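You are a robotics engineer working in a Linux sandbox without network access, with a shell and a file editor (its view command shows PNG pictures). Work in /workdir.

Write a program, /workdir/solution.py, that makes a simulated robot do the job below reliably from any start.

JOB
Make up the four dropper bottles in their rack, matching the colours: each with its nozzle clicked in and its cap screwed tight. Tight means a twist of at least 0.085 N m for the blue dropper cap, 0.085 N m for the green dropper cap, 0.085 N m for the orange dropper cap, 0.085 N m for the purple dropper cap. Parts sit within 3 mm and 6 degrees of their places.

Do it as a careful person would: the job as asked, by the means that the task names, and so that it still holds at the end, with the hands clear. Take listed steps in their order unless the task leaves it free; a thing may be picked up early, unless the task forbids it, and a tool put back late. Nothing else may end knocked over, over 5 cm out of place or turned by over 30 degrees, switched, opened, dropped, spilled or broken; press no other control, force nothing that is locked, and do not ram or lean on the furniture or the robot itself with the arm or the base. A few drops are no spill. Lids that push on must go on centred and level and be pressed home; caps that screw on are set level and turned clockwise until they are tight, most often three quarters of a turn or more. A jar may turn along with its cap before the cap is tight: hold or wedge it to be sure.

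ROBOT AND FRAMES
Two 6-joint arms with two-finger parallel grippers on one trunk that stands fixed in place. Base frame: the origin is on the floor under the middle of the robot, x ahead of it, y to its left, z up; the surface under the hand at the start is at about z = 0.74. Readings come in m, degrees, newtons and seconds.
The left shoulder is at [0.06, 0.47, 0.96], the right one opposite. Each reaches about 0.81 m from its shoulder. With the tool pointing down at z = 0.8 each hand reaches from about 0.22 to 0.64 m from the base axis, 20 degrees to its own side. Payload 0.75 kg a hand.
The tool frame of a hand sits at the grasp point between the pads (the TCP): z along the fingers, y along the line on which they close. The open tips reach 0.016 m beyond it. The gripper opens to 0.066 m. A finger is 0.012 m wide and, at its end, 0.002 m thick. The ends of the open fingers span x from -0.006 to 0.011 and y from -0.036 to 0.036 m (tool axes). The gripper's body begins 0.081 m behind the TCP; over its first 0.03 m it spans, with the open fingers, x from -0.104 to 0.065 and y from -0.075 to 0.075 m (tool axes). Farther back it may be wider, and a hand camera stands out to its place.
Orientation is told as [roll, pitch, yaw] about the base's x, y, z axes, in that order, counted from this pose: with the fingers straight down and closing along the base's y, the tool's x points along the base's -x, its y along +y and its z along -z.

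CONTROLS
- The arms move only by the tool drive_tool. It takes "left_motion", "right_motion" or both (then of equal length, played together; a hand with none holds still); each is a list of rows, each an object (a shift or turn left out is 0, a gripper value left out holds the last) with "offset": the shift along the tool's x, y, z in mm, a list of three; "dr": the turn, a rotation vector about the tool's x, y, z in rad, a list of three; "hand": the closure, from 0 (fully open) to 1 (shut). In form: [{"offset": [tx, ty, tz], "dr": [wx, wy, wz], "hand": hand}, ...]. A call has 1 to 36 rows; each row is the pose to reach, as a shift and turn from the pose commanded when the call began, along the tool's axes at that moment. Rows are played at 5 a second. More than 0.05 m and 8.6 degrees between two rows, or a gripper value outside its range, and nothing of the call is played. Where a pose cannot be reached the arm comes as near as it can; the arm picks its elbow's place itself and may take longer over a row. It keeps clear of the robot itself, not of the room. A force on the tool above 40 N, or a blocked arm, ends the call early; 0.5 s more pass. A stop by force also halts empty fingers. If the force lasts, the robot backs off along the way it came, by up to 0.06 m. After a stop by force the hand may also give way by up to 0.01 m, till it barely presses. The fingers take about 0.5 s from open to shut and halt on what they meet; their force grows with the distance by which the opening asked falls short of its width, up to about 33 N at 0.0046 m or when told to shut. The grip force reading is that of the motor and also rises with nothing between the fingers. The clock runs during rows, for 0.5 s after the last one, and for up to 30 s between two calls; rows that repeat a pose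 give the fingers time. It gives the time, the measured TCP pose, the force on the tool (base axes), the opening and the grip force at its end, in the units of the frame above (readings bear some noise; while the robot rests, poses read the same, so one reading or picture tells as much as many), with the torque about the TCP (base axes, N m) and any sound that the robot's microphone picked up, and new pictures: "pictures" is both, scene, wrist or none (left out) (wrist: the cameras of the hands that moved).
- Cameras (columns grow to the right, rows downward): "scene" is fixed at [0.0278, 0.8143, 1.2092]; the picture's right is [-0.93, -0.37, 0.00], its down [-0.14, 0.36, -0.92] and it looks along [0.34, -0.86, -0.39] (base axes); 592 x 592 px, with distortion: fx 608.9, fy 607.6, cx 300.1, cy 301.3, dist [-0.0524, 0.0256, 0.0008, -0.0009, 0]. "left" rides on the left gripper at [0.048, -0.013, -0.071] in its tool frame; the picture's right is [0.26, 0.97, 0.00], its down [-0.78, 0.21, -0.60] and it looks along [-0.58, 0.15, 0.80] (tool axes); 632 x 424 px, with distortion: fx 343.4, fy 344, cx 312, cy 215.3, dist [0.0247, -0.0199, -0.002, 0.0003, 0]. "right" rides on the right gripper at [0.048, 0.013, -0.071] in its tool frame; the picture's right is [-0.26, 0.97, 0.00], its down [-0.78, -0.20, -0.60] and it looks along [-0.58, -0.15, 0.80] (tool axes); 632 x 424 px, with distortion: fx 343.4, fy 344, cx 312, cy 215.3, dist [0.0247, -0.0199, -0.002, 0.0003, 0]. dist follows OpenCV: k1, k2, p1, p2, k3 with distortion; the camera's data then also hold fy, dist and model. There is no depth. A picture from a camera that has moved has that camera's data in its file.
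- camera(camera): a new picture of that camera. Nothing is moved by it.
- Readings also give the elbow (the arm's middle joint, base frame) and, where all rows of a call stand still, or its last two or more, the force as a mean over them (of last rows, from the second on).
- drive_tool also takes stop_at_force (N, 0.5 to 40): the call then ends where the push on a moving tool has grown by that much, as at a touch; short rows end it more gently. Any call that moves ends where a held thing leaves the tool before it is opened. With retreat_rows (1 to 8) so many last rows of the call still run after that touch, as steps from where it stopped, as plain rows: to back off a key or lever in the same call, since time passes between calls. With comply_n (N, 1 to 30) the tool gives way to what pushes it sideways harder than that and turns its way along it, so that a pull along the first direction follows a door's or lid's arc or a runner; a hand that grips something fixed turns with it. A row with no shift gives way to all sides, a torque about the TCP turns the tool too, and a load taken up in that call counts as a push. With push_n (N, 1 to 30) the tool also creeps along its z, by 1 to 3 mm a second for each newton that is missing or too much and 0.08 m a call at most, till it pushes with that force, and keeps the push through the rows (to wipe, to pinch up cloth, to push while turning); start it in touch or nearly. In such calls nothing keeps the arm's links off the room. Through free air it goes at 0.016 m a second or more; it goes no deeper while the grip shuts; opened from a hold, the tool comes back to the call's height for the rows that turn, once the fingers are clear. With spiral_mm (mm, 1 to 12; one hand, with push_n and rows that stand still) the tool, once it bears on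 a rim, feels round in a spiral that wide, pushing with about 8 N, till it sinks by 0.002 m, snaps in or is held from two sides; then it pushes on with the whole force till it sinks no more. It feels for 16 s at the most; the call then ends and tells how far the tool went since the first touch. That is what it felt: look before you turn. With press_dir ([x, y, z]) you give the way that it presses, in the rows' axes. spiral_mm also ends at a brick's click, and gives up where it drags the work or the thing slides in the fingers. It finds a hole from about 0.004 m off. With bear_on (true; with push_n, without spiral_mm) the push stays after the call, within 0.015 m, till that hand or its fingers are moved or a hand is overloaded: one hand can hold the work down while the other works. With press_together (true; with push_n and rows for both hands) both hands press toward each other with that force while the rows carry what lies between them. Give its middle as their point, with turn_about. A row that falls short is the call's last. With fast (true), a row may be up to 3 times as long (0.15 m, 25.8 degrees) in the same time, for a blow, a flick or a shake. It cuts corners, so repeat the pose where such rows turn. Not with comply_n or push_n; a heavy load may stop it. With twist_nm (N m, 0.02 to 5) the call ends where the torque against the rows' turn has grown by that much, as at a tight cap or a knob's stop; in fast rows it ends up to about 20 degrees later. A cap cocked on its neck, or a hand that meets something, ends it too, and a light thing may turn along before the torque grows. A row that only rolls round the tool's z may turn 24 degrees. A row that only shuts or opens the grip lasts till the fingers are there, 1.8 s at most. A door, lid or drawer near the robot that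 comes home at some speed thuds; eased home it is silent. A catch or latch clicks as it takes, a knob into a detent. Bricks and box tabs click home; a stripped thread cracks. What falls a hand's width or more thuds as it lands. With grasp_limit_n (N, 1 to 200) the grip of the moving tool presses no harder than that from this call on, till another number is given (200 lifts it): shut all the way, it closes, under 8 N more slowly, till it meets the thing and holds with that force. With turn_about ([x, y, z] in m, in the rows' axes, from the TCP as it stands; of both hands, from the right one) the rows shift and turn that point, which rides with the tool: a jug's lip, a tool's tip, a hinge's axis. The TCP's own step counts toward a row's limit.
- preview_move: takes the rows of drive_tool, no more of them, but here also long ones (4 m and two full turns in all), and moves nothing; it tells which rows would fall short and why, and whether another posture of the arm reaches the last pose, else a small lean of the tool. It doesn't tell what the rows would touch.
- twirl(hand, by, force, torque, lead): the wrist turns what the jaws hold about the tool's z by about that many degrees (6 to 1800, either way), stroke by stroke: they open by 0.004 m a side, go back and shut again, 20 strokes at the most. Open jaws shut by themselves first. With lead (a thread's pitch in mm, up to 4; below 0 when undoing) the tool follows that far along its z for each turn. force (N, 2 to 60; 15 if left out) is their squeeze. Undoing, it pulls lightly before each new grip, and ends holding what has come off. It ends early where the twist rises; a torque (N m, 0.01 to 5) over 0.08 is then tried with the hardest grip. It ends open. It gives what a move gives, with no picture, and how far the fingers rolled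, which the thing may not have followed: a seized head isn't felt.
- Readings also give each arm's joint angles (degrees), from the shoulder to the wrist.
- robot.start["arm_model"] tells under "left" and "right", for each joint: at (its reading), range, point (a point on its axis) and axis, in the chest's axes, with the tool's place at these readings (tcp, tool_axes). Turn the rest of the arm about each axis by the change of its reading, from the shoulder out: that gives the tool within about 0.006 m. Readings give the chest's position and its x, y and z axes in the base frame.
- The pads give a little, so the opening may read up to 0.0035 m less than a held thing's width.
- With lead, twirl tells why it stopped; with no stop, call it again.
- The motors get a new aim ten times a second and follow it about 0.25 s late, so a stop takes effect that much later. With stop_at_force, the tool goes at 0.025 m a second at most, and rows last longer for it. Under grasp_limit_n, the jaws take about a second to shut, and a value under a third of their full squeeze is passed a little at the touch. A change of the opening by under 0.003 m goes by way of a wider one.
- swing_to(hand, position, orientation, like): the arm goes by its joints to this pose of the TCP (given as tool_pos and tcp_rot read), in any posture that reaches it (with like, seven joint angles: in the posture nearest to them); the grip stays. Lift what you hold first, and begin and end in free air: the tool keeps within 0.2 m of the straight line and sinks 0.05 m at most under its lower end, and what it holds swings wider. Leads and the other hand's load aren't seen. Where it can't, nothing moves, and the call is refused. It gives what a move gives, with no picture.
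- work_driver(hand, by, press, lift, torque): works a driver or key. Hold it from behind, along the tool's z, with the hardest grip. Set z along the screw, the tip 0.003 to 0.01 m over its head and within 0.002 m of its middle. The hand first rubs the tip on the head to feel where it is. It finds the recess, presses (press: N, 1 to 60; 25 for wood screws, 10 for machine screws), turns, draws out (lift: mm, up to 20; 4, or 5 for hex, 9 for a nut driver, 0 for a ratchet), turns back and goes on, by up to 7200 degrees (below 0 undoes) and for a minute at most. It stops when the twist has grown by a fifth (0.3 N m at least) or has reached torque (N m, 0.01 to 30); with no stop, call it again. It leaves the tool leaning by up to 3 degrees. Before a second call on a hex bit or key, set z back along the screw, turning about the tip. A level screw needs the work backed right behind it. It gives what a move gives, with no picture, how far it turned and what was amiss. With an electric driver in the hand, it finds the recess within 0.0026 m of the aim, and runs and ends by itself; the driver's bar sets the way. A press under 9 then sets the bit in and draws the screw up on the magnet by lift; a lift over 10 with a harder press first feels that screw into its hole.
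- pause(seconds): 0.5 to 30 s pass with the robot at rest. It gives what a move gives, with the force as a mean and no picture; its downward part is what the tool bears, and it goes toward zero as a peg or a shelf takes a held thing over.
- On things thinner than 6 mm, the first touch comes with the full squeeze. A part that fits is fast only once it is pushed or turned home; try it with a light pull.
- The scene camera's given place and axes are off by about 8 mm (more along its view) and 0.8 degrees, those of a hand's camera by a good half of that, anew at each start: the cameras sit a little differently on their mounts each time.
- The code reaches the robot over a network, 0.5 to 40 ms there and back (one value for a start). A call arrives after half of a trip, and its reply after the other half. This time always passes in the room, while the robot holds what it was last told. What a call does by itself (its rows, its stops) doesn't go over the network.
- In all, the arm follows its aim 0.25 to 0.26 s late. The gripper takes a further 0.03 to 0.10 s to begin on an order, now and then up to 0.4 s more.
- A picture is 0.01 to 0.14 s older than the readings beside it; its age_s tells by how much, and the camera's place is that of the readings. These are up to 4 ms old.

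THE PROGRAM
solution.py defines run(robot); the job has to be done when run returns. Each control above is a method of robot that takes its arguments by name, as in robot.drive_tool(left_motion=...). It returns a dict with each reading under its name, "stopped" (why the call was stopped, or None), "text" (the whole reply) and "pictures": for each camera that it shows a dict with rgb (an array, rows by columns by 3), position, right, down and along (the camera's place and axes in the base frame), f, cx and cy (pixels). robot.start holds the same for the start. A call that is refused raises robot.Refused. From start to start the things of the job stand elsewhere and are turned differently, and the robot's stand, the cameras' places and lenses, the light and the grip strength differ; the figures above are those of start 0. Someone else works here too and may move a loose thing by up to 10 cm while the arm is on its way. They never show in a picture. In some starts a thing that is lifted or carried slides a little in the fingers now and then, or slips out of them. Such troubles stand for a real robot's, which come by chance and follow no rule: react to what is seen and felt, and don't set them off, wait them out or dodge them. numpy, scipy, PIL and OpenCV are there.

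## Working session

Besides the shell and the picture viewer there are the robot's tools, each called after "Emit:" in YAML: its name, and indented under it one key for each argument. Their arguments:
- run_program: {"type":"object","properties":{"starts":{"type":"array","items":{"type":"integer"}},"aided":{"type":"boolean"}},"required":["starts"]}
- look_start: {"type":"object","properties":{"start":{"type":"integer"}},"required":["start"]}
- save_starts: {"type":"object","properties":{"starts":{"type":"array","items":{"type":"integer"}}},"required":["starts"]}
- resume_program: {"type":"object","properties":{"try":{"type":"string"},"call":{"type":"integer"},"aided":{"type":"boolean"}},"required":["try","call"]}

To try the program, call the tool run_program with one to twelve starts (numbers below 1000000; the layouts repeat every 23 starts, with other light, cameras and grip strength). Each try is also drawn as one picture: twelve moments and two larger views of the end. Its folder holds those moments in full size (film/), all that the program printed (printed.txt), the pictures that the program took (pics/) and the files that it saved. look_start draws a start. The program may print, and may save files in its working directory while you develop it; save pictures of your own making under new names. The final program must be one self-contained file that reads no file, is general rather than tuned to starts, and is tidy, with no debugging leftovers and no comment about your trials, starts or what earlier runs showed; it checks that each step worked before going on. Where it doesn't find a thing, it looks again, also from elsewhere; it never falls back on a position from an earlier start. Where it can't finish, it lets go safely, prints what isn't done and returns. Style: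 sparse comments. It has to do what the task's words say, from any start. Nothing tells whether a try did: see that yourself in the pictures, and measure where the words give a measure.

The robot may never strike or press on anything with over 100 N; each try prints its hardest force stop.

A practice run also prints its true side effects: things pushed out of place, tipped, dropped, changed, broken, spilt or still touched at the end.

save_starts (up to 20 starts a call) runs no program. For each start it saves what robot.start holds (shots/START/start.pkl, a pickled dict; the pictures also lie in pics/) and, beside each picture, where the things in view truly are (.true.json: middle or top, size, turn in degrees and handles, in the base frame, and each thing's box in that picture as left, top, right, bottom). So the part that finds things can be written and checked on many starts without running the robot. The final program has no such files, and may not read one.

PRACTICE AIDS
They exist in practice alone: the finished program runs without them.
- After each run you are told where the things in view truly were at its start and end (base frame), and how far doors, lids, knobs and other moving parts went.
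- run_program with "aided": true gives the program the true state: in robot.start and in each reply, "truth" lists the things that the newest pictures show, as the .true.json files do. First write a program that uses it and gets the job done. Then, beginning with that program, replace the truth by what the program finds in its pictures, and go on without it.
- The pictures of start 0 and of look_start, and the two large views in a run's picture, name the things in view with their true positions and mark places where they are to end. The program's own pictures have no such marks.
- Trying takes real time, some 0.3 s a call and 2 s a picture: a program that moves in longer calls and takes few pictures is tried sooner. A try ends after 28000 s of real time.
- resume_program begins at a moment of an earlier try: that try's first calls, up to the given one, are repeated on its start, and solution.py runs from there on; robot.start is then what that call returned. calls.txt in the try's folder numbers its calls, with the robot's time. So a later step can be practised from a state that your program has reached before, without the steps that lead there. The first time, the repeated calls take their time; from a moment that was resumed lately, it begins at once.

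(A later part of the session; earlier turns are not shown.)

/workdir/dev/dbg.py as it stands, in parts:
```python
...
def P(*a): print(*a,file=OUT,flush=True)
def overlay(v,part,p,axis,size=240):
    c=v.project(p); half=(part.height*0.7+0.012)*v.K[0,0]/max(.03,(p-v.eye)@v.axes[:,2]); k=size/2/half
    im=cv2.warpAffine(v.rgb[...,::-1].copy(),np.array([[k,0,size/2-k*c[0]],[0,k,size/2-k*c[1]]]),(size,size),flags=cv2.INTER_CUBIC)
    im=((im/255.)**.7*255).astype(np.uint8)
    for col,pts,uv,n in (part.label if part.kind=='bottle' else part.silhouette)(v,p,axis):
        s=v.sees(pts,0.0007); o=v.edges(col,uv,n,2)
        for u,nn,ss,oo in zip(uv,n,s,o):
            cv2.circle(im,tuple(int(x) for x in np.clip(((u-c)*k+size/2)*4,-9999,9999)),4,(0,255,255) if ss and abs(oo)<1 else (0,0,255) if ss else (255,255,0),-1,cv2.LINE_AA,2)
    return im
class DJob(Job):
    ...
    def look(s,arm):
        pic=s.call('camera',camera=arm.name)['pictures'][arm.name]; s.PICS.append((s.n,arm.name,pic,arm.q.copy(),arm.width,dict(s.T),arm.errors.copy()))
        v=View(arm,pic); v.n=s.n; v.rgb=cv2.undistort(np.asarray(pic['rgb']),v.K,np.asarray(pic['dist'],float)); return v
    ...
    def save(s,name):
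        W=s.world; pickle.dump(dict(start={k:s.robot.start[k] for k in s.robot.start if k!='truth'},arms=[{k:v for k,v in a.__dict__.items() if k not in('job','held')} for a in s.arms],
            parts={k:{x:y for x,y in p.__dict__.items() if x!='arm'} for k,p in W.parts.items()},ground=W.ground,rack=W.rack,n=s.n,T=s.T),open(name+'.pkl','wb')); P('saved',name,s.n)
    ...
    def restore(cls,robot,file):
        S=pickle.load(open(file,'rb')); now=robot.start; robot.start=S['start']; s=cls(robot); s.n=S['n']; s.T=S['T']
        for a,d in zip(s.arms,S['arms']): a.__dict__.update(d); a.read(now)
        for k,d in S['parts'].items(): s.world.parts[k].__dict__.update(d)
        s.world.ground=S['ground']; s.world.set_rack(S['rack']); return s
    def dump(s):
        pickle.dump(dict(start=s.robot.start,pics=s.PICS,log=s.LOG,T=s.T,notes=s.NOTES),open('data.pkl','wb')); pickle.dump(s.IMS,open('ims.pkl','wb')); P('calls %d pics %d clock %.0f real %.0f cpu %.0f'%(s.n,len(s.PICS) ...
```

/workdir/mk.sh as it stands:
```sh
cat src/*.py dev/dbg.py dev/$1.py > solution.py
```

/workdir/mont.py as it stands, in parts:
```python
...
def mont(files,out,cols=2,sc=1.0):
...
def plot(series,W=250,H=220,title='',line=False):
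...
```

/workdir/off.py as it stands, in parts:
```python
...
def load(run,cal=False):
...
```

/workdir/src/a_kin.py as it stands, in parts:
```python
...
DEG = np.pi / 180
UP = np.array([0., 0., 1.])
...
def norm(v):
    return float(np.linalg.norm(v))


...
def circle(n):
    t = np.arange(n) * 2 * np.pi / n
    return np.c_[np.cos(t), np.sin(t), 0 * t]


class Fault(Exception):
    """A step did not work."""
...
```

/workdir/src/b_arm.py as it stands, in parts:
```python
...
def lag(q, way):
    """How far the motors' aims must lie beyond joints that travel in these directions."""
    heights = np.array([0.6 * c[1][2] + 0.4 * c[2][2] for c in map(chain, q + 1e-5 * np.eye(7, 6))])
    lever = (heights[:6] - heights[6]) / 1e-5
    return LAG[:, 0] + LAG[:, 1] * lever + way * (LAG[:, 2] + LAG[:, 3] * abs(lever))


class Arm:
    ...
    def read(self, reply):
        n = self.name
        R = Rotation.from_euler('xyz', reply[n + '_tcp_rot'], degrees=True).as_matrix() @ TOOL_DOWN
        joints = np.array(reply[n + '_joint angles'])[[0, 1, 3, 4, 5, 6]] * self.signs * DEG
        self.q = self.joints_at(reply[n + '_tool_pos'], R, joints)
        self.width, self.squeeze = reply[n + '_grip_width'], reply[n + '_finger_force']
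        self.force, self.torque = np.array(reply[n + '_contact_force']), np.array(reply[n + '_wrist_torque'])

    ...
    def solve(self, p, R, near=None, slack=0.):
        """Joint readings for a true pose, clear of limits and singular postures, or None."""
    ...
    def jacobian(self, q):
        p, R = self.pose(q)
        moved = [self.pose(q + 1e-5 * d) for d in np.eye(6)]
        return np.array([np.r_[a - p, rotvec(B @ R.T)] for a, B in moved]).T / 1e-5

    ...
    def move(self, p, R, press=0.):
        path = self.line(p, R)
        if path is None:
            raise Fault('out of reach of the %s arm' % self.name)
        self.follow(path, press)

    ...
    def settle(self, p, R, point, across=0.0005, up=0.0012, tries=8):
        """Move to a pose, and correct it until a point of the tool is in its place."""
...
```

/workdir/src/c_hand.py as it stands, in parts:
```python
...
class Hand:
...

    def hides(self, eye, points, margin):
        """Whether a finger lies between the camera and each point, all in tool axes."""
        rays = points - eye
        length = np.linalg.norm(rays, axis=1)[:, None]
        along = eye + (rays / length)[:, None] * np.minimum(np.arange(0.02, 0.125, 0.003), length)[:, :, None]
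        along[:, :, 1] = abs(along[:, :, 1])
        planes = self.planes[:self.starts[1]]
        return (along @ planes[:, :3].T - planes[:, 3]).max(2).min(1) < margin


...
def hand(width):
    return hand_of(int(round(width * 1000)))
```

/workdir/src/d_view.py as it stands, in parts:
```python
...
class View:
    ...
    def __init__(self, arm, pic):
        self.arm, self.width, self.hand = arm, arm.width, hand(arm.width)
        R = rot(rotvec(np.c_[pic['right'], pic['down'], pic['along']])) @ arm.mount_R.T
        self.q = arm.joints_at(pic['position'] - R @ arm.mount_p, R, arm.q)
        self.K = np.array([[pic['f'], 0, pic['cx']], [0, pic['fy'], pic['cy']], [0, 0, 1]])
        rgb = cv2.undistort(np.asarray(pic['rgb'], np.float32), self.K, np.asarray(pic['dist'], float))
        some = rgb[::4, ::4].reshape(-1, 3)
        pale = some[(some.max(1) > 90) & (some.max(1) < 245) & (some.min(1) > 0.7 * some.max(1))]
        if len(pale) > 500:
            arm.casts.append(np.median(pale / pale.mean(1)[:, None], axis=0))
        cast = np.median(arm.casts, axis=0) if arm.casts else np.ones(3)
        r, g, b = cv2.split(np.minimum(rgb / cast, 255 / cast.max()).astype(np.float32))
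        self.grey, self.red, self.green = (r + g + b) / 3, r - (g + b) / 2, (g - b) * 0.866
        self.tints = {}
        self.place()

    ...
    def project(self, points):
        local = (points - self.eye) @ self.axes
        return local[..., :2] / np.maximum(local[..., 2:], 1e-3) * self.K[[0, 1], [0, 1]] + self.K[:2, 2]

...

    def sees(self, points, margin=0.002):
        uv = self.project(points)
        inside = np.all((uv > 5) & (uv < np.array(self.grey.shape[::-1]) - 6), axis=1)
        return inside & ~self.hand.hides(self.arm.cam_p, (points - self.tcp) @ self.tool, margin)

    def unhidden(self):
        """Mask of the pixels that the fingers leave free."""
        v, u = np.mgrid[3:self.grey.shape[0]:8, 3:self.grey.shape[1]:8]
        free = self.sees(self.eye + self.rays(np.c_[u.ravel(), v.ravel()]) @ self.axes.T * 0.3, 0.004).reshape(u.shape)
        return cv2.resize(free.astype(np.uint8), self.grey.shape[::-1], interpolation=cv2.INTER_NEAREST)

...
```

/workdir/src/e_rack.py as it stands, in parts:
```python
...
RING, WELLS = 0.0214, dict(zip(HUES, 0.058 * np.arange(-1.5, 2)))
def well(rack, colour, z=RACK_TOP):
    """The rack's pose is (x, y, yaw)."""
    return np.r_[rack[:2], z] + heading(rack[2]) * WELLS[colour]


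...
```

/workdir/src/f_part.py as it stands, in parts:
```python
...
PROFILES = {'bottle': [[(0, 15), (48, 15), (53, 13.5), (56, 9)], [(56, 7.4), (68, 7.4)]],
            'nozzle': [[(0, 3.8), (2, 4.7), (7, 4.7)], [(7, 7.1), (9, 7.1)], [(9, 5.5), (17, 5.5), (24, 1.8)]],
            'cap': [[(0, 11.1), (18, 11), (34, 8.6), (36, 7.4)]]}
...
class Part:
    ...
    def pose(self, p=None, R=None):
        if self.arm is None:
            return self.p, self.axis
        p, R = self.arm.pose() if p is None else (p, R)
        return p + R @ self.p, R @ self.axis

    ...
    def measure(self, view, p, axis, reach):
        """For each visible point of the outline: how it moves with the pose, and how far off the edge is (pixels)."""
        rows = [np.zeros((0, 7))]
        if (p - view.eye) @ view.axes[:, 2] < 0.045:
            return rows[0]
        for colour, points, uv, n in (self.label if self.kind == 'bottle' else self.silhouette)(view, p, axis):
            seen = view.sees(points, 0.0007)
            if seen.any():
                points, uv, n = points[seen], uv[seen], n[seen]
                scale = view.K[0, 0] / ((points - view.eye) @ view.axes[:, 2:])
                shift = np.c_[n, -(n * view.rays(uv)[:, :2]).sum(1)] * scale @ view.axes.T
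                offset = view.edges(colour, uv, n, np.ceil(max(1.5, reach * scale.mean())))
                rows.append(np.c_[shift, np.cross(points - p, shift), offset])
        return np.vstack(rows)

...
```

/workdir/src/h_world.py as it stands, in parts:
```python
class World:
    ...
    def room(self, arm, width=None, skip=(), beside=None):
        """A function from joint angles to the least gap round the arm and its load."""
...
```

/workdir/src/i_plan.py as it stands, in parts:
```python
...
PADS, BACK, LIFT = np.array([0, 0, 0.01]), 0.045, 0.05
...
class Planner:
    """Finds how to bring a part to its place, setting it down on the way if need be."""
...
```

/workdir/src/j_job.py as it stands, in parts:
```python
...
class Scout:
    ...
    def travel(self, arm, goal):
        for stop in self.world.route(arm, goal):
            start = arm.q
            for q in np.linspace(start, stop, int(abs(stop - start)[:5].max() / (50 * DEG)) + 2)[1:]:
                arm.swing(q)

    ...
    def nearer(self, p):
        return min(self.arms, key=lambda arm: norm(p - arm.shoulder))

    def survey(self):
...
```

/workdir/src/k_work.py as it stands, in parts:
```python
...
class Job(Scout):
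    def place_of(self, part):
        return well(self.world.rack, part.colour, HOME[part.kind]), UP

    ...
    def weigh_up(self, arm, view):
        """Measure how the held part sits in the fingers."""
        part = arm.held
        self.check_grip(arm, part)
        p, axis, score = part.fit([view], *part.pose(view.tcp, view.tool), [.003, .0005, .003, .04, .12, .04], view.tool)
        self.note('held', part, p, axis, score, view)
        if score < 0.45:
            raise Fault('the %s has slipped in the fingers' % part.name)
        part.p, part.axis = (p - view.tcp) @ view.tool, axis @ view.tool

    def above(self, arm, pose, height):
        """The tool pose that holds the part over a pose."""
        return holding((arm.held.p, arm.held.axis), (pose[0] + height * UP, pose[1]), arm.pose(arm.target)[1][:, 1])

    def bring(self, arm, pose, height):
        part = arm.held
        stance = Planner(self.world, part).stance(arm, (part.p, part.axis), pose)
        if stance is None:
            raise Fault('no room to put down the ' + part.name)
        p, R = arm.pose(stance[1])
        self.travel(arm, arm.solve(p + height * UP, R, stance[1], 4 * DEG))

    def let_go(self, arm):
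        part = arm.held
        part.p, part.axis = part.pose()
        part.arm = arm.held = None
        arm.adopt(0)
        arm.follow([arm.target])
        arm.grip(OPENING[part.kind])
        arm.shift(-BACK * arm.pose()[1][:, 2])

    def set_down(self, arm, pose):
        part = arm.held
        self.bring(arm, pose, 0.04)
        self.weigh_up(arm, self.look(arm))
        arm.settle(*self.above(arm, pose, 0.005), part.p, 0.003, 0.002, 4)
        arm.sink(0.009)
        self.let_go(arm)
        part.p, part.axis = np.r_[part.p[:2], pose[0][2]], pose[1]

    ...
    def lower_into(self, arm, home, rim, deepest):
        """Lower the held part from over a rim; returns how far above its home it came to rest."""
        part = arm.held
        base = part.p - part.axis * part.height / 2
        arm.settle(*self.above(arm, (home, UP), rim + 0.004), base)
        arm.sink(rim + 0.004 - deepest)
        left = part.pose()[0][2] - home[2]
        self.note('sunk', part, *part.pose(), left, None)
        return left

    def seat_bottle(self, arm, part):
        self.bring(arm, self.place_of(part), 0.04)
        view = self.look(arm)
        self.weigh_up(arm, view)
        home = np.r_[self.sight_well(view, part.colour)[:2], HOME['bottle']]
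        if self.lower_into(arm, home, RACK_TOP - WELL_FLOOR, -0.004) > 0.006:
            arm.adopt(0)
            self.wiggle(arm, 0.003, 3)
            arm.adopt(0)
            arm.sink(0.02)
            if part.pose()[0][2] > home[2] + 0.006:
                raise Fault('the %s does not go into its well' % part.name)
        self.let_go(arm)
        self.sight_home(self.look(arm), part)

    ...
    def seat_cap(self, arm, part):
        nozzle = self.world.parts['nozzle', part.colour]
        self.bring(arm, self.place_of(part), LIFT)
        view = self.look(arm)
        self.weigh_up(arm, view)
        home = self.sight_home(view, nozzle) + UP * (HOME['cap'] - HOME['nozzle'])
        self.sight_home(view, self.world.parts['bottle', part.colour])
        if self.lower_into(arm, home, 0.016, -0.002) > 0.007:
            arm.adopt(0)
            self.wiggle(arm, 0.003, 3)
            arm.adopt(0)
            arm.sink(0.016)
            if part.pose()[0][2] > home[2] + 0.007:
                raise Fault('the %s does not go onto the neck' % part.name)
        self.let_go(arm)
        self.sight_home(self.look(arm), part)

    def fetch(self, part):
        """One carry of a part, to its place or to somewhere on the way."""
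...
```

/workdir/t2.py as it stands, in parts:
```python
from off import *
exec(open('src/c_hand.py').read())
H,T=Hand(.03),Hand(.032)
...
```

```bash
cd /workdir; sed -i "s/s.r\['clock'\]/s.r.get('clock',0)/" dev/dbg.py; cat > ims.py <<'E'
import sys,pickle,glob
from mont import mont
ims=[]
for a in sys.argv[1:]:
    r,*k=a.split(':'); I=pickle.load(open(glob.glob('runs/%s*/ims.pkl'%r)[0],'rb'))
    ims+=I[int(k[0] or 0):int(k[1]) if len(k)>1 and k[1] else None] if k else I
mont(ims,'v/m.png',min(6,len(ims)))
E
grep -v "^  \+[\^~]\|^saved" runs/020_start4/out.txt | cut -c1-170; tail -12 runs/020_start22/out.txt | cut -c1-170 | grep -v "^  "; python ims.py 020_start4:-9 020_start22
```

```text
84 hover blue bottle [386.4 195.1 776.4] 0.91 err [-1.6  1.1  2.4] t0 y-1 
89 gripped blue bottle  0.0  l loc [-0.5 -0.  12.2] lean -0/0 w 29.0 F 3
92 held blue bottle [464.  137.7 819. ] 0.81 err [-0.   1.7  1. ] t0 y0 l loc [-1.3 -0.7 13. ] lean -1/0 w 29.0 F 1
92 rack [465.4  50.9] -89.7 rms 0.17 [20, 0, 0, 0]
106 sunk blue bottle [464.7 137.1 780.7] 0.7 err [-0.3  2.1  0.7] t0 y0 l loc [-1.2 -0.6 13.1] lean -1/0 w 29.0 F 10
110 home blue bottle [464.4 137.9 782.1] 0.90 err [-0.6  1.9  2.1] t0 y-1 
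113 hover green bottle [543.9 200.1 775.5] 0.86 err [-1.1  2.1  1.5] t0 y35 
123 gripped green bottle  0.0  l loc [ 0.4  0.  14.9] lean 0/0 w 28.9 F 0
127 held green bottle [465.   79.  821.3] 0.85 err [0.  2.  1.3] t0 y20 l loc [ 1.1 -0.9 15.1] lean 0/-0 w 28.9 F 4
127 rack [465.   50.8] -89.6 rms 0.16 [0, 20, 0, 0]
150 sunk green bottle [465.5  79.6 780.7] 0.7 err [0.5 2.6 0.7] t0 y19 l loc [ 1.3 -0.5 15.2] lean 0/-0 w 28.5 F 12
154 home green bottle [465.   79.5 782.6] 0.85 err [0.  1.5 2.6] t0 y19 
159 hover orange bottle [441.7 515.7 774.6] 0.84 err [-4.3  1.7  0.6] t0 y62 
164 gripped orange bottle  0.0  l loc [ 0.3  0.  13.7] lean 11/-0 w 28.6 F 3
169 held orange bottle [464.1  19.2 821.6] 0.84 err [0.1 2.2 0.6] t0 y-9 l loc [-0.4 -1.  14.1] lean 11/0 w 28.6 F 3
169 rack [464.8  51. ] -89.6 rms 0.46 [0, 0, 20, 0]
187 sunk orange bottle [465.5  21.3 780.1] 0.1 err [0.5 2.3 0.1] t0 y-8 l loc [-0.1 -0.6 14.1] lean 11/0 w 28.6 F 12
191 home orange bottle [464.6  22.1 781.3] 0.68 err [-0.4  2.1  1.3] t0 y-7 
194 hover purple bottle [306.4 200.3 770.9] 0.65 err [-0.6  0.3 -3.1] t0 y-166 
200 gripped purple bottle  0.0  l loc [-0.4  0.  14.1] lean -19/0 w 28.5 F -0
206 held purple bottle [467.1 -38.1 826.2] 0.49 err [3.1 0.9 0.2] t1 y-5 l loc [ 2.7 -0.3 10.5] lean -14/2 w 28.5 F 3
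Traceback (most recent call last):
  File "solution.py", line 1398, in run
    if not part.done: J.fetch(part)
  File "solution.py", line 1333, in fetch
    getattr(self, 'seat_' + part.kind)(arm, part)
  File "solution.py", line 1274, in seat_bottle
    home = np.r_[self.sight_well(view, part.colour)[:2], HOME['bottle']]
  File "solution.py", line 1237, in sight_well
    raise Fault('the rack is not where it was')
<run_path>.Fault: the rack is not where it was

<run_path>.Fault: the rack is not where it was
```

```bash
cd /workdir; cat > pic.py <<'E'
import sys,pickle,glob,cv2
from mont import mont
ims=[]
for a in sys.argv[1:]:
    r,k=a.split(':'); D=pickle.load(open(glob.glob('runs/%s*/data.pkl'%r)[0],'rb'))
    for n in k.split(','): ims.append((D['pics'][int(n)] if int(n)<0 else next(p for p in D['pics'] if p[0]==int(n)))[2]['rgb'][...,::-1].copy())
mont(ims,'v/m.png',min(3 if len(ims)>4 else 2,len(ims)),0.8 if len(ims)>4 else 1)
E
python pic.py 020_start4:92,169,206 020_start22:-1; wc -l solution.py
```

```text
1401 solution.py
```

View /workdir/v/m.png

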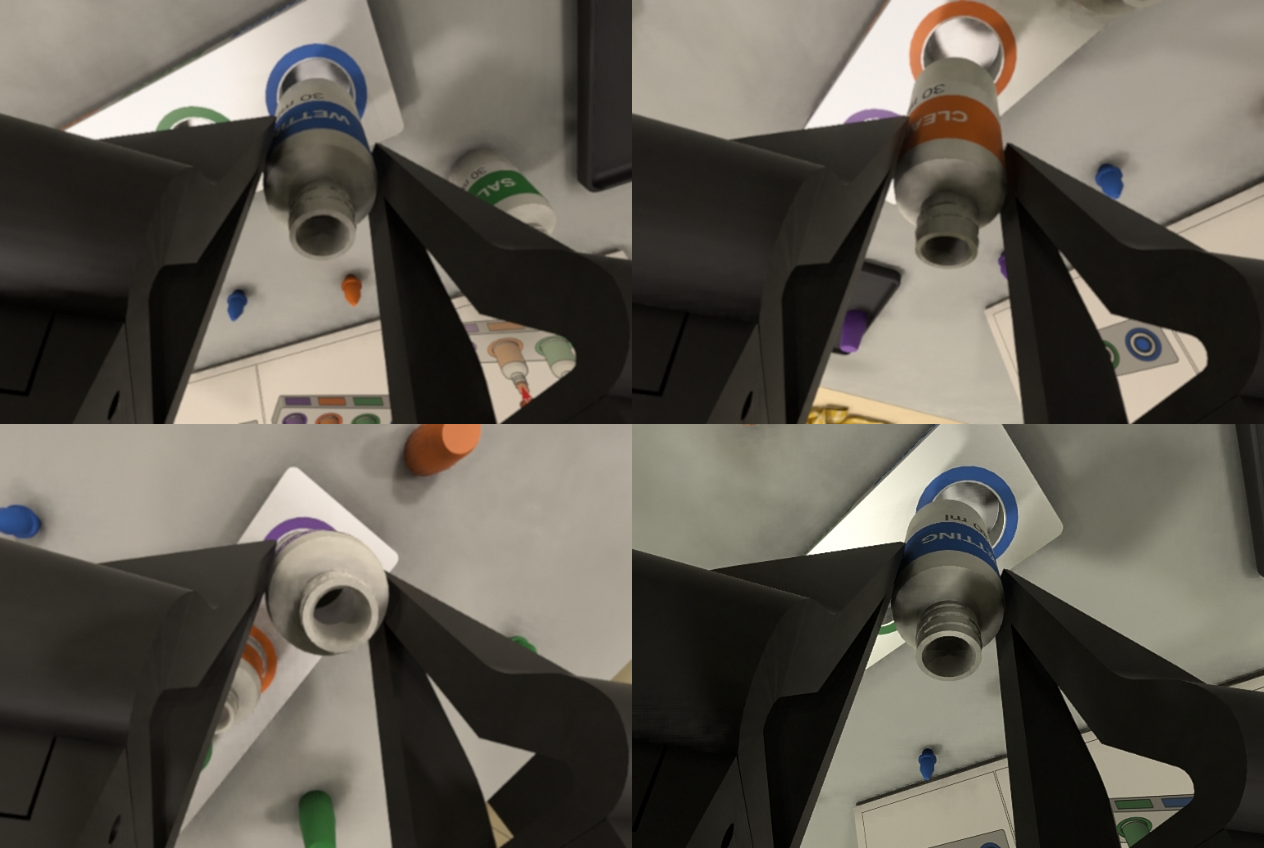

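```bash
cd /workdir; python - <<'E'
s=open('src/d_view.py').read()
s=s.replace("self.arm, self.width, self.hand = arm, arm.width, hand(arm.width)","self.arm, self.width, self.held = arm, arm.width, arm.held")
a=s.index("    def sees("); b=s.index("    def unhidden")
s=s[:a]+'''    def sees(self, points, margin=0.002, part=None):
        """Whether points (of a part) are in the picture, and not behind the fingers or what else they hold."""
        uv = self.project(points)
        inside = np.all((uv > 5) & (uv < np.array(self.grey.shape[::-1]) - 6), axis=1)
        held = None if self.held is part else self.held
        return inside & ~hand(self.width).hides(self.arm.cam_p, (points - self.tcp) @ self.tool, margin, held)

'''+s[b:]
open('src/d_view.py','w').write(s)
s=open('src/c_hand.py').read()
s=s.replace('''    def hides(self, eye, points, margin):
        """Whether a finger lies between the camera and each point, all in tool axes."""''','''    def hides(self, eye, points, margin, held=None):
        """Whether a finger or a held part lies between the camera and each point, all in tool axes."""''')
s=s.replace('''        return (along @ planes[:, :3].T - planes[:, 3]).max(2).min(1) < margin
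''','''        gaps = (along @ planes[:, :3].T - planes[:, 3]).max(2).min(1)
        if held and held.arm:
            balls = held.balls(-eye, np.eye(3))
            gaps = np.minimum(gaps, (np.linalg.norm(np.cross((rays / length)[:, None], balls[:, :3]), axis=2) - balls[:, 3]).min(1))
        return gaps < margin
''')
open('src/c_hand.py','w').write(s)
s=open('src/f_part.py').read()
s=s.replace("seen = view.sees(points, 0.0007)","seen = view.sees(points, 0.0007, self)")
open('src/f_part.py','w').write(s)
s=open('src/k_work.py').read()
a=s.index("    def bring("); b=s.index("    def let_go")
s=s[:a]+'''    def bring(self, arm, pose, mark):
        """Carry the held part to over a pose, look at the marked points from beside it, and see how the part sits."""
        part = arm.held
        stance = Planner(self.world, part).stance(arm, (part.p, part.axis), pose)
        if stance is None:
            raise Fault('no room to put down the ' + part.name)
        p, R = arm.pose(stance[1])
        gap, views = self.world.room(arm), []
        for up, back, aside in itertools.product((0.035, 0.05, 0.065), (0, 0.012, 0.025, 0.04, 0.055), (0, -0.02, 0.02)):
            at = p + up * UP - back * np.cross(UP, R[:, 1]) + aside * R[:, 1]
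            q, local = arm.solve(at, R, stance[1], 2 * DEG), (mark - at) @ R
            if q is not None and gap(q) > 0.005:
                sight = (local - arm.cam_p) @ arm.cam_R
                seen = ~hand(arm.width).hides(arm.cam_p, local, 0.002, part) & (abs(sight[:, :2]) < sight[:, 2:] * [0.8, 0.55]).all(1)
                views.append((seen.mean() - 4 * norm(at - p), q))
        if not views:
            raise Fault('no room to put down the ' + part.name)
        self.travel(arm, max(views, key=lambda view: view[0])[1])
        view = self.look(arm)
        self.weigh_up(arm, view)
        return view

    def go_over(self, arm, pose, height):
        """Bring the held part's base to a height over where it is at a pose, crossing high up."""
        part = arm.held
        arm.move(*self.above(arm, pose, max(height + 0.008, part.pose()[0][2] - pose[0][2] - 0.003)))
        arm.settle(*self.above(arm, pose, height), part.p - part.axis * part.height / 2)

'''+s[b:]
s=s.replace('''        self.bring(arm, pose, 0.04)
        self.weigh_up(arm, self.look(arm))
        arm.settle(*self.above(arm, pose, 0.005), part.p, 0.003, 0.002, 4)
''','''        self.bring(arm, pose, pose[0][None])
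        self.go_over(arm, pose, 0.005)
''')
s=s.replace('''        base = part.p - part.axis * part.height / 2
        arm.settle(*self.above(arm, (home, UP), rim + 0.004), base)
''','''        self.go_over(arm, (home, UP), rim + 0.004)
''')
s=s.replace('''        self.bring(arm, self.place_of(part), 0.04)
        view = self.look(arm)
        self.weigh_up(arm, view)
        home = np.r_''','''        view = self.bring(arm, self.place_of(part), well(self.world.rack, part.colour) + RING * circle(12))
        home = np.r_''')
s=s.replace('''        self.bring(arm, self.place_of(part), 0.04)
        view = self.look(arm)
        self.weigh_up(arm, view)
''','''        view = self.bring(arm, self.place_of(part), bottle.p + UP * bottle.height / 2 + 0.008 * circle(12))
''')
s=s.replace('''        self.bring(arm, self.place_of(part), LIFT)
        view = self.look(arm)
        self.weigh_up(arm, view)
''','''        view = self.bring(arm, self.place_of(part), np.vstack([nozzle.p + 0.008 * circle(8) + UP * z for z in (-0.004, 0.01)]))
''')
s=s.replace("< 20:\n                raise Fault('the rack","< 12:\n                raise Fault('the rack")
s=s.replace("[.003, .0005, .003, .04, .12, .04]","[.002, .0005, .002, .02, .04, .02]")
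s+='''
    def order(self, kind):
        """Far wells come first, since the hand leans over the nearer ones."""
        parts = [part for part in self.world.parts.values() if part.kind == kind]
        return sorted(parts, key=lambda part: 0 if part.lost else -norm(self.place_of(part)[0] - self.nearer(part.p).shoulder))
'''
open('src/k_work.py','w').write(s)
E
sed -i 's/s=v.sees(pts,0.0007)/s=v.sees(pts,0.0007,part)/' dev/dbg.py off.py
cat > dev/g1.py <<'E'
import glob
def run(robot):
    if 'arm_model' in robot.start: J=DJob(robot); J.survey(); J.save('survey')
    else:
        q=np.array(robot.start['left_joint angles']+robot.start['right_joint angles']); best=None
        J=DJob.restore(robot,RESUME[min(RESUME,key=lambda f:abs(np.r_[tuple(np.insert(a['q']*a['signs']/DEG,2,0) for a in pickle.load(open(RESUME[f],'rb'))['arms'])]-q).max())])
    try:
        for part in [p for kind in PROFILES for p in J.order(kind)]:
            if part.done: continue
            for k in range(5):
                if not part.done: J.fetch(part)
            J.save(part.name.replace(' ','_'))
    except Exception: P(traceback.format_exc()[-420:])
    finally: J.dump()
RESUME={f:f for f in glob.glob('/workdir/runs/*/*.pkl') if f.split('/')[-1][:-4] not in('data','ims','cal','log','st')}
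E
sh mk.sh g1; python -c "import solution"; grep saved runs/020*/out.txt | head -3
```

```text
runs/020_start22/out.txt:saved survey 81
runs/020_start4/out.txt:saved survey 80
runs/020_start4/out.txt:saved blue_bottle 110
```

Emit:
resume_program:
  try: "020_start4"
  call: 80
  aided: true

```text
start 4: the program crashed; ended at 74 s after 0 calls; force stops 0; side effects: none; picture: runs/021_start4/film.png
truly, at the start (base frame, m): dropper rack middle [0.463, 0.049, 0.751], turned -90.0 degrees; blue dropper bottle middle [0.388, 0.194, 0.774], turned -1.0 degrees; green dropper bottle middle [0.545, 0.198, 0.774], turned 35.0 degrees; orange dropper bottle middle [0.446, 0.514, 0.774], turned 62.0 degrees; purple dropper bottle middle [0.307, 0.2, 0.774], turned -166.0 degrees; blue dropper nozzle middle [0.577, 0.024, 0.752], turned -136.0 degrees; blue dropper cap middle [0.462, -0.259, 0.762], turned 116.0 degrees; green dropper nozzle middle [0.34, -0.073, 0.752], turned 56.0 degrees; green dropper cap middle [0.365, 0.081, 0.758], turned 152.0 degrees; orange dropper nozzle middle [0.597, 0.103, 0.752], turned 156.0 degrees; orange dropper cap middle [0.448, -0.116, 0.758], turned -164.0 degrees; purple dropper nozzle middle [0.6, -0.073, 0.752], turned -139.0 degrees; purple dropper cap middle [0.568, -0.248, 0.762], turned -69.0 degrees; job tray middle [0.475, 0.347, 0.746], turned -90.0 degrees; job tray middle [0.485, -0.277, 0.748], turned -74.0 degrees
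truly, at the end (base frame, m): dropper rack middle [0.463, 0.049, 0.751], turned -90.0 degrees; blue dropper bottle middle [0.388, 0.194, 0.774], turned -1.0 degrees; green dropper bottle middle [0.545, 0.198, 0.774], turned 35.0 degrees; orange dropper bottle middle [0.446, 0.514, 0.774], turned 62.0 degrees; purple dropper bottle middle [0.307, 0.2, 0.774], turned -166.0 degrees; blue dropper nozzle middle [0.577, 0.024, 0.752], turned -136.0 degrees; blue dropper cap middle [0.462, -0.259, 0.762], turned 116.0 degrees; green dropper nozzle middle [0.34, -0.073, 0.752], turned 56.0 degrees; green dropper cap middle [0.365, 0.081, 0.758], turned 152.0 degrees; orange dropper nozzle middle [0.597, 0.103, 0.752], turned 156.0 degrees; orange dropper cap middle [0.448, -0.116, 0.758], turned -164.0 degrees; purple dropper nozzle middle [0.6, -0.073, 0.752], turned -139.0 degrees; purple dropper cap middle [0.568, -0.248, 0.762], turned -69.0 degrees; leaflet middle [0.743, 0.065, 0.873], turned -89.0 degrees; job tray middle [0.475, 0.347, 0.746], turned -90.0 degrees; job tray middle [0.485, -0.277, 0.748], turned -74.0 degrees
Traceback (most recent call last):
  File "solution.py", line 1417, in run
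    if 'arm_model' in robot.start: J=DJob(robot); J.survey(); J.save('survey')
                                     ~~~~^^^^^^^
  File "solution.py", line 1380, in __init__
    s.T={}; s.n=0; s.LOG=[]; s.PICS=[]; s.NOTES=[]; s.IMS=[]; s.truth(robot.start); s.r=robot.start; s.t0=time.time(); super().__init__(robot)
                                                                                                                       ~~~~~~~~~~~~~~~~^^^^^^^
  File "solution.py", line 1048, in __init__
    self.arms = [Arm(self, 'left'), Arm(self, 'right')]
                                    ~~~^^^^^^^^^^^^^^^
  File "solution.py", line 135, in __init__
    pic, axes = start['pictures'][name], np.array(model['tool_axes'])
                ~~~~~~~~~~~~~~~~~^^^^^^
KeyError: 'right'
```

```bash
cd /workdir; d=$(ls -d runs/* | tail -1); echo $d; grep -v "^  \+[\^~]\|^saved" $d/out.txt | cut -c1-170 | grep -v "hover\|gripped"; python ims.py $(basename $d):-24
```

```text
runs/021_start4Traceback (most recent call last):
  File "/workdir/ims.py", line 5, in <module>
    r,*k=a.split(':'); I=pickle.load(open(glob.glob('runs/%s*/ims.pkl'%r)[0],'rb'))
                                          ~~~~~~~~~~~~~~~~~~~~~~~~~~~~~~~^^^
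IndexError: list index out of range
```

```bash
cd /workdir; sed -i "s/if 'arm_model' in robot.start:/if len(robot.start['pictures'])==3:/; s/^        q=np.array(robot.start\['left_joint angles'\].*/        q=np.array(robot.start.get('left_joint angles',[])+robot.start.get('right_joint angles',[]))/" dev/g1.py; python - <<'E'
import pickle
D=pickle.load(open('/workdir/runs/020_start4/data.pkl','rb'))
print([ (l[0],list(l[2])) for l in D['log'][79:80]])
E
cat > dev/g1.py <<'E'
def run(robot):
    J=begin(robot)
    try:
        if J.world.rack is None: J.survey(); J.save('survey')
        for part in [p for kind in PROFILES for p in J.order(kind)]:
            if part.done: continue
            for k in range(5):
                if not part.done: J.fetch(part)
            J.save(part.name.replace(' ','_'))
    except Exception: P(traceback.format_exc()[-420:])
    finally: J.dump()
E
cat >> dev/dbg.py <<'E'
def begin(robot):
    if len(robot.start.get('pictures',{}))==3: return DJob(robot)
    return DJob.restore(robot,open('/workdir/resume.txt').read().strip())
E
sed -i 's/a.__dict__.update(d); a.read(now)/a.__dict__.update(d)/' dev/dbg.py; echo /workdir/runs/020_start4/survey.pkl > resume.txt; sh mk.sh g1
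cat > o.sh <<'E'
d=$(ls -d runs/${1}* | tail -1); echo $d; grep -v "^  \+[\^~]\|^saved" $d/out.txt | cut -c1-170
E
```

```text
[('camera', ['stopped', 'taken'])]
```

Emit:
resume_program:
  try: "020_start4"
  call: 80
  aided: true

```text
start 4: the program ran to its end; ended at 343 s after 308 calls; force stops 0; side effects: none; picture: runs/022_start4/film.png
truly, at the start (base frame, m): dropper rack middle [0.463, 0.049, 0.751], turned -90.0 degrees; blue dropper bottle middle [0.388, 0.194, 0.774], turned -1.0 degrees; green dropper bottle middle [0.545, 0.198, 0.774], turned 35.0 degrees; orange dropper bottle middle [0.446, 0.514, 0.774], turned 62.0 degrees; purple dropper bottle middle [0.307, 0.2, 0.774], turned -166.0 degrees; blue dropper nozzle middle [0.577, 0.024, 0.752], turned -136.0 degrees; blue dropper cap middle [0.462, -0.259, 0.762], turned 116.0 degrees; green dropper nozzle middle [0.34, -0.073, 0.752], turned 56.0 degrees; green dropper cap middle [0.365, 0.081, 0.758], turned 152.0 degrees; orange dropper nozzle middle [0.597, 0.103, 0.752], turned 156.0 degrees; orange dropper cap middle [0.448, -0.116, 0.758], turned -164.0 degrees; purple dropper nozzle middle [0.6, -0.073, 0.752], turned -139.0 degrees; purple dropper cap middle [0.568, -0.248, 0.762], turned -69.0 degrees; job tray middle [0.475, 0.347, 0.746], turned -90.0 degrees; job tray middle [0.485, -0.277, 0.748], turned -74.0 degrees
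truly, at the end (base frame, m): dropper rack middle [0.462, 0.049, 0.751], turned -90.0 degrees; blue dropper bottle middle [0.465, 0.136, 0.78], turned -12.0 degrees; green dropper bottle middle [0.464, 0.078, 0.78], turned 10.0 degrees; orange dropper bottle middle [0.464, 0.02, 0.78], turned 9.0 degrees; purple dropper bottle middle [0.464, -0.038, 0.78], turned 40.0 degrees; blue dropper nozzle middle [0.465, 0.136, 0.819], turned -96.0 degrees; blue dropper cap middle [0.462, -0.259, 0.762], turned 116.0 degrees; green dropper nozzle middle [0.465, 0.078, 0.819], turned 78.0 degrees; green dropper cap middle [0.365, 0.081, 0.758], turned 152.0 degrees; orange dropper nozzle middle [0.464, 0.02, 0.819], turned 144.0 degrees; purple dropper cap middle [0.568, -0.248, 0.762], turned -69.0 degrees; job tray middle [0.475, 0.347, 0.746], turned -90.0 degrees; leaflet middle [0.743, 0.065, 0.873], turned -89.0 degrees
```

```bash
cd /workdir; sh o.sh | grep -v "hover\|gripped\| bottle .* loc"
```

```text
runs/022_start4
96 rack [464.8  51.3] -89.8 rms 0.18 [0, 0, 11, 20]
116 home purple bottle [465.5 -35.8 780.1] 0.65 err [0.5 2.2 0.1] t0 y41 
137 rack [464.9  51.2] -89.6 rms 0.12 [0, 13, 21, 0]
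165 home orange bottle [465.1  21.9 781.4] 0.69 err [0.1 2.9 1.4] t0 y7 
181 rack [464.9  51. ] -89.5 rms 0.16 [11, 19, 0, 0]
209 home green bottle [464.2  79.5 782.4] 0.88 err [-0.8  2.5  2.4] t0 y5 
219 rack [465.4  50.8] -89.5 rms 0.20 [18, 0, 0, 0]
237 home blue bottle [464.1 137.8 782.1] 0.90 err [-0.9  1.8  2.1] t0 y-16 
248 held green nozzle [455.2  67.3 855.1] 0.64 err [ 1.2  1.3 -1.9] t0 y75 l loc [ 2.  -1.2 15.4] lean 10/-0 w 9.9 F -1
248 home green bottle [463.5  79.2 782.1] 0.85 err [-1.5  2.2  2.1] t0 y5 
263 sunk green nozzle [465.3  77.  822.5] 1.5 err [ 1.3  1.  -2.5] t1 y75 l loc [ 1.9 -0.2 15.5] lean 10/-0 w 9.9 F 8
264 press 4 green nozzle [465.1  78.3 822. ] 1.0 err [ 1.1  1.3 -2. ] t2 y75 l loc [ 1.9 -0.2 15.5] lean 10/-0 w 9.9 F 8
265 press 8 green nozzle [463.5  79.9 820.3] -0.8 err [ 1.5  0.9 -2.7] t2 y75 l loc [ 1.9 -0.2 15.5] lean 10/-0 w 9.9 F 12
   ! 266 drive_tool None snap
266 press 12 green nozzle [461.8  81.5 816.7] -4.4 err [ 0.8  1.5 -2.3] t1 y76 l loc [ 1.9 -0.2 15.5] lean 10/-0 w 9.9 F 14
270 home green nozzle [466.4  79.2 817.3] 0.85 err [ 1.4  1.2 -1.7] t4 y76 
284 held orange nozzle [463.9  20.8 856.6] 0.83 err [0.9 1.8 0.6] t7 y143 l loc [ 2.9 -0.3 14.3] lean 16/-2 w 10.2 F 1
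284 home orange bottle [464.3  23.5 782.6] 0.85 err [-0.7  4.5  2.6] t0 y7 
297 sunk orange nozzle [465.5  20.8 823.8] 2.3 err [ 1.5  1.8 -0.2] t1 y143 l loc [ 3.  -0.2 14.6] lean 16/-2 w 10.2 F 10
298 press 4 orange nozzle [465.3  22.  822.7] 1.2 err [ 1.3  2.  -0.3] t0 y142 l loc [ 3.  -0.2 14.6] lean 16/-2 w 10.2 F 10
299 press 8 orange nozzle [464.8  24.2 821.4] -0.1 err [ 0.8  2.2 -0.6] t0 y142 l loc [ 3.  -0.2 14.6] lean 16/-2 w 10.2 F 14
   ! 300 drive_tool None snap
300 press 12 orange nozzle [463.5  26.4 817.8] -3.7 err [ 0.5  2.4 -1.2] t3 y142 l loc [ 3.  -0.2 14.6] lean 16/-2 w 10.2 F 17
304 home orange nozzle [466.4  20.8 816.5] 0.87 err [ 2.4  0.8 -2.5] t1 y142 
320 held purple nozzle [466.1 -36.6 852.7] 0.67 err [ 1.1  4.4 -1.3] t0 y-128 r loc [ 2.2  0.  16.7] lean 22/1 w 9.6 F 2
320 home purple bottle [463.7 -36.2 782.7] 0.57 err [-1.3  1.8  2.7] t0 y41 
335 sunk purple nozzle [466.9 -34.3 822.8] 1.1 err [ 1.9  4.7 -1.2] t1 y-128 r loc [ 1.5  0.1 17. ] lean 22/1 w 9.7 F 9
336 press 4 purple nozzle [465.8 -35.1 822.1] 0.4 err [ 1.8  4.9 -1.9] t2 y-128 r loc [ 1.5  0.1 17. ] lean 22/1 w 9.7 F 9
337 press 8 purple nozzle [464.6 -36.4 820.6] -1.0 err [ 1.6  4.6 -2.4] t1 y-128 r loc [ 1.5  0.1 17. ] lean 22/1 w 9.7 F 12
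   ! 338 drive_tool None snap
338 press 12 purple nozzle [462.1 -38.8 816.5] -5.1 err [ 2.1  4.2 -2.5] t4 y-127 r loc [ 1.5  0.1 17. ] lean 22/1 w 10.1 F 15
342 home purple nozzle [464.6 -33.9 818.1] 0.76 err [ 0.6  4.1 -0.9] t1 y-128 
364 held blue nozzle [456.  120.7 853.8] 0.73 err [ 3.   0.7 -2.2] t2 y-104 l loc [ 5.4 -0.9 16.3] lean 36/-1 w 11.5 F 2
364 home blue bottle [461.9 137.9 782.4] 0.91 err [-3.1  1.9  2.4] t0 y-16 
378 sunk blue nozzle [462.7 136.3 822.5] 1.1 err [ 3.7  1.3 -2.5] t1 y-104 l loc [ 5.2 -0.6 16.7] lean 37/-1 w 11.5 F 10
379 press 4 blue nozzle [461.6 137.1 822.1] 0.7 err [ 3.6  1.1 -2.9] t1 y-104 l loc [ 5.2 -0.6 16.7] lean 37/-1 w 11.5 F 9
380 press 8 blue nozzle [460.2 137.6 822.1] 0.7 err [ 3.2  0.6 -2.9] t2 y-103 l loc [ 5.2 -0.6 16.7] lean 37/-1 w 11.5 F 13
381 press 12 blue nozzle [458.7 139.4 821.2] -0.2 err [ 3.7  1.4 -2.8] t3 y-101 l loc [ 5.2 -0.6 16.7] lean 37/-1 w 11.5 F 15
382 press 16 blue nozzle [457.1 142.  820.6] -0.7 err [ 3.1  1.  -3.4] t4 y-99 l loc [ 5.2 -0.6 16.7] lean 37/-1 w 11.5 F 20
383 press 20 blue nozzle [453.6 143.9 819. ] -2.4 err [ 3.6  0.9 -3. ] t6 y-97 l loc [ 5.2 -0.6 16.7] lean 37/-1 w 11.5 F 26
   ! 384 drive_tool None snap
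384 press 24 blue nozzle [447.5 146.6 814.1] -7.3 err [ 2.5  0.6 -3.9] t24 y-98 l loc [ 5.2 -0.6 16.7] lean 37/-1 w 9.8 F 24
388 home blue nozzle [449.9 141.5 824. ] 0.17 err [-15.1   5.5   5. ] t2 y-96 
ion.py", line 1351, in fetch
    getattr(self, 'seat_' + part.kind)(arm, part)
  File "solution.py", line 1326, in seat_nozzle
    self.sight_home(self.look(arm), part)
  File "solution.py", line 1274, in sight_home
    raise Fault('the %s is not where it was' % part.name)
<run_path>.Fault: the blue nozzle is not where it was

calls 388 pics 24 clock 0 real 282 cpu 3
```

```bash
cd /workdir; cat > t25.py <<'E'
from off import *
import sys
D=pickle.load(open(sys.argv[1]+'/data.pkl','rb')); Lg=D['log']; n0=int(sys.argv[2])
for n in map(int,sys.argv[3:]):
    what,kw,r,pre,post=Lg[n-n0-1]; a=int('right_motion' in kw); A=(L,Rr)[a]; aim,q,way,tg,trim,push=Lg[n-n0][3][a]; q=post[a]
    print(n,'aim-q',(aim-q)/DEG,'lag',lag(q,way)/DEG,'push',push/DEG,'dq',(q-pre[a][1])/DEG,np.array(r[A.name+'_contact_force']).round())
E
python t25.py runs/022_start4 80 263 264 265 266 378 379 380 381 382 383 | tr -s ' '
```

```text
263 aim-q [-0.02 -0.09 0.44 -0.27 -0.42 0.19] lag [-0.08 -0.32 0.05 -0.18 0.19 -0.19] push [ 0. 0.49 0.32 -0.01 0.23 -0. ] dq [ 0.02 0.05 -0.05 -0.01 -0.09 0.03] [ 2. -1. 8.]
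264 aim-q [-0.15 0.21 0.21 -0.2 0.33 -0.16] lag [-0.08 -0.32 0.05 -0.18 0.19 -0.19] push [ 0.01 0.97 0.64 -0.01 0.45 -0. ] dq [ 0.08 -0.05 0.16 0.01 0.08 -0.03] [ 2. -2. 8.]
265 aim-q [-0.08 0.53 0.62 -0.2 0.23 -0.19] lag [-0.08 -0.32 0.05 -0.18 0.19 -0.19] push [ 0.01 1.45 0.95 -0.02 0.64 -0. ] dq [0.01 0.11 0.08 0.01 0.41 0. ] [ 1. 1. 12.]
266 aim-q [-0.05 0.81 0.94 -0.24 0.5 -0.05] lag [-0.08 -0.32 0.05 -0.18 0.19 -0.19] push [ 0. 0. 0. -0. 0. -0.] dq [-0.02 0.31 0.06 0.03 0.33 -0.14] [ 3. -2. 14.]
378 aim-q [-0.16 0.34 0.05 0.96 -0.1 -1.04] lag [-0.08 -0.23 0.06 -0.14 0.19 -0.19] push [ 0. 0.44 0.33 -0.57 0.38 -0. ] dq [-0.01 0.08 -0.03 0.6 -0.02 -0.67] [-2. 1. 10.]
379 aim-q [ 0.06 0.29 0.27 -0.88 0.21 0.57] lag [-0.08 -0.22 0.06 -0.14 0.19 -0.19] push [ 0.01 0.89 0.66 -1.18 0.74 -0. ] dq [-0.14 -0.07 0.12 0.17 0.36 -0.76] [-2. 1. 9.]
380 aim-q [-0.02 0.78 0.76 0.3 0.46 -0.36] lag [-0.08 -0.22 0.06 -0.14 0.19 -0.19] push [ 0.01 1.33 0.99 -1.77 1.14 -0. ] dq [-0.05 -0.12 -0.04 -1.61 0.47 0.17] [-1. 1. 13.]
381 aim-q [ 0.05 1.16 1.02 -1.16 0.55 0.57] lag [-0.08 -0.22 0.06 -0.14 0.19 -0.19] push [ 0.01 1.76 1.32 -2.44 1.5 -0. ] dq [-0.12 -0.06 0.03 -0.75 0.79 -0.76] [ 0. -1. 15.]
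382 aim-q [-0.05 1.68 1.42 -0.79 0.67 0.31] lag [-0.08 -0.22 0.06 -0.14 0.19 -0.19] push [ 0.02 2.19 1.64 -3.14 1.89 -0. ] dq [-0.02 -0.15 -0.04 -1.8 1.02 -0.5 ] [ 2. -3. 20.]
383 aim-q [ 0.06 2.07 1.68 -0.77 1.04 0.15] lag [-0.08 -0.22 0.06 -0.14 0.19 -0.19] push [ 0.02 2.61 1.94 -3.79 2.32 -0. ] dq [-0.12 -0.11 0.01 -2.51 1.05 -0.34] [ 1. -4. 26.]
```

```bash
cd /workdir; cat > t26.py <<'E'
from off import *
from mont import mont,plot
import sys
D=pickle.load(open('runs/022_start4/data.pkl','rb')); Lg=D['log']; R=[]
for i,(what,kw,r,pre,post) in enumerate(Lg[:-1]):
    if what=='drive_tool' and Lg[i+1][0]=='drive_tool':
        a=int('right_motion' in kw); A=(L,Rr)[a]; aim=Lg[i+1][3][a][0]; q=post[a]
        W=np.r_[r[A.name+'_contact_force'],r[A.name+'_wrist_torque']]; tau=A.jacobian(q).T@W
        R.append(np.c_[(aim-q-lag(q,0))/DEG,-tau])
R=np.array(R); ims=[]
for j in range(6):
    x,y=R[:,j,0],R[:,j,1]; c=np.polyfit(x,y,1); print(j,'K %.1f'%(c[0]/DEG),'off %.2f sd %.2f'%(c[1],(y-np.polyval(c,x)).std())); ims.append(plot([(x,y)],330,260,str(j)))
mont(ims,'v/m.png',3)
E
python t26.py
```

```text
0 K 43.4 off -0.02 sd 0.38
1 K 140.6 off -0.11 sd 2.14
2 K 235.6 off -0.03 sd 2.00
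3 K 10.0 off -0.03 sd 0.15
4 K 28.5 off -0.10 sd 1.69
5 K -2.3 off -0.01 sd 0.05
```

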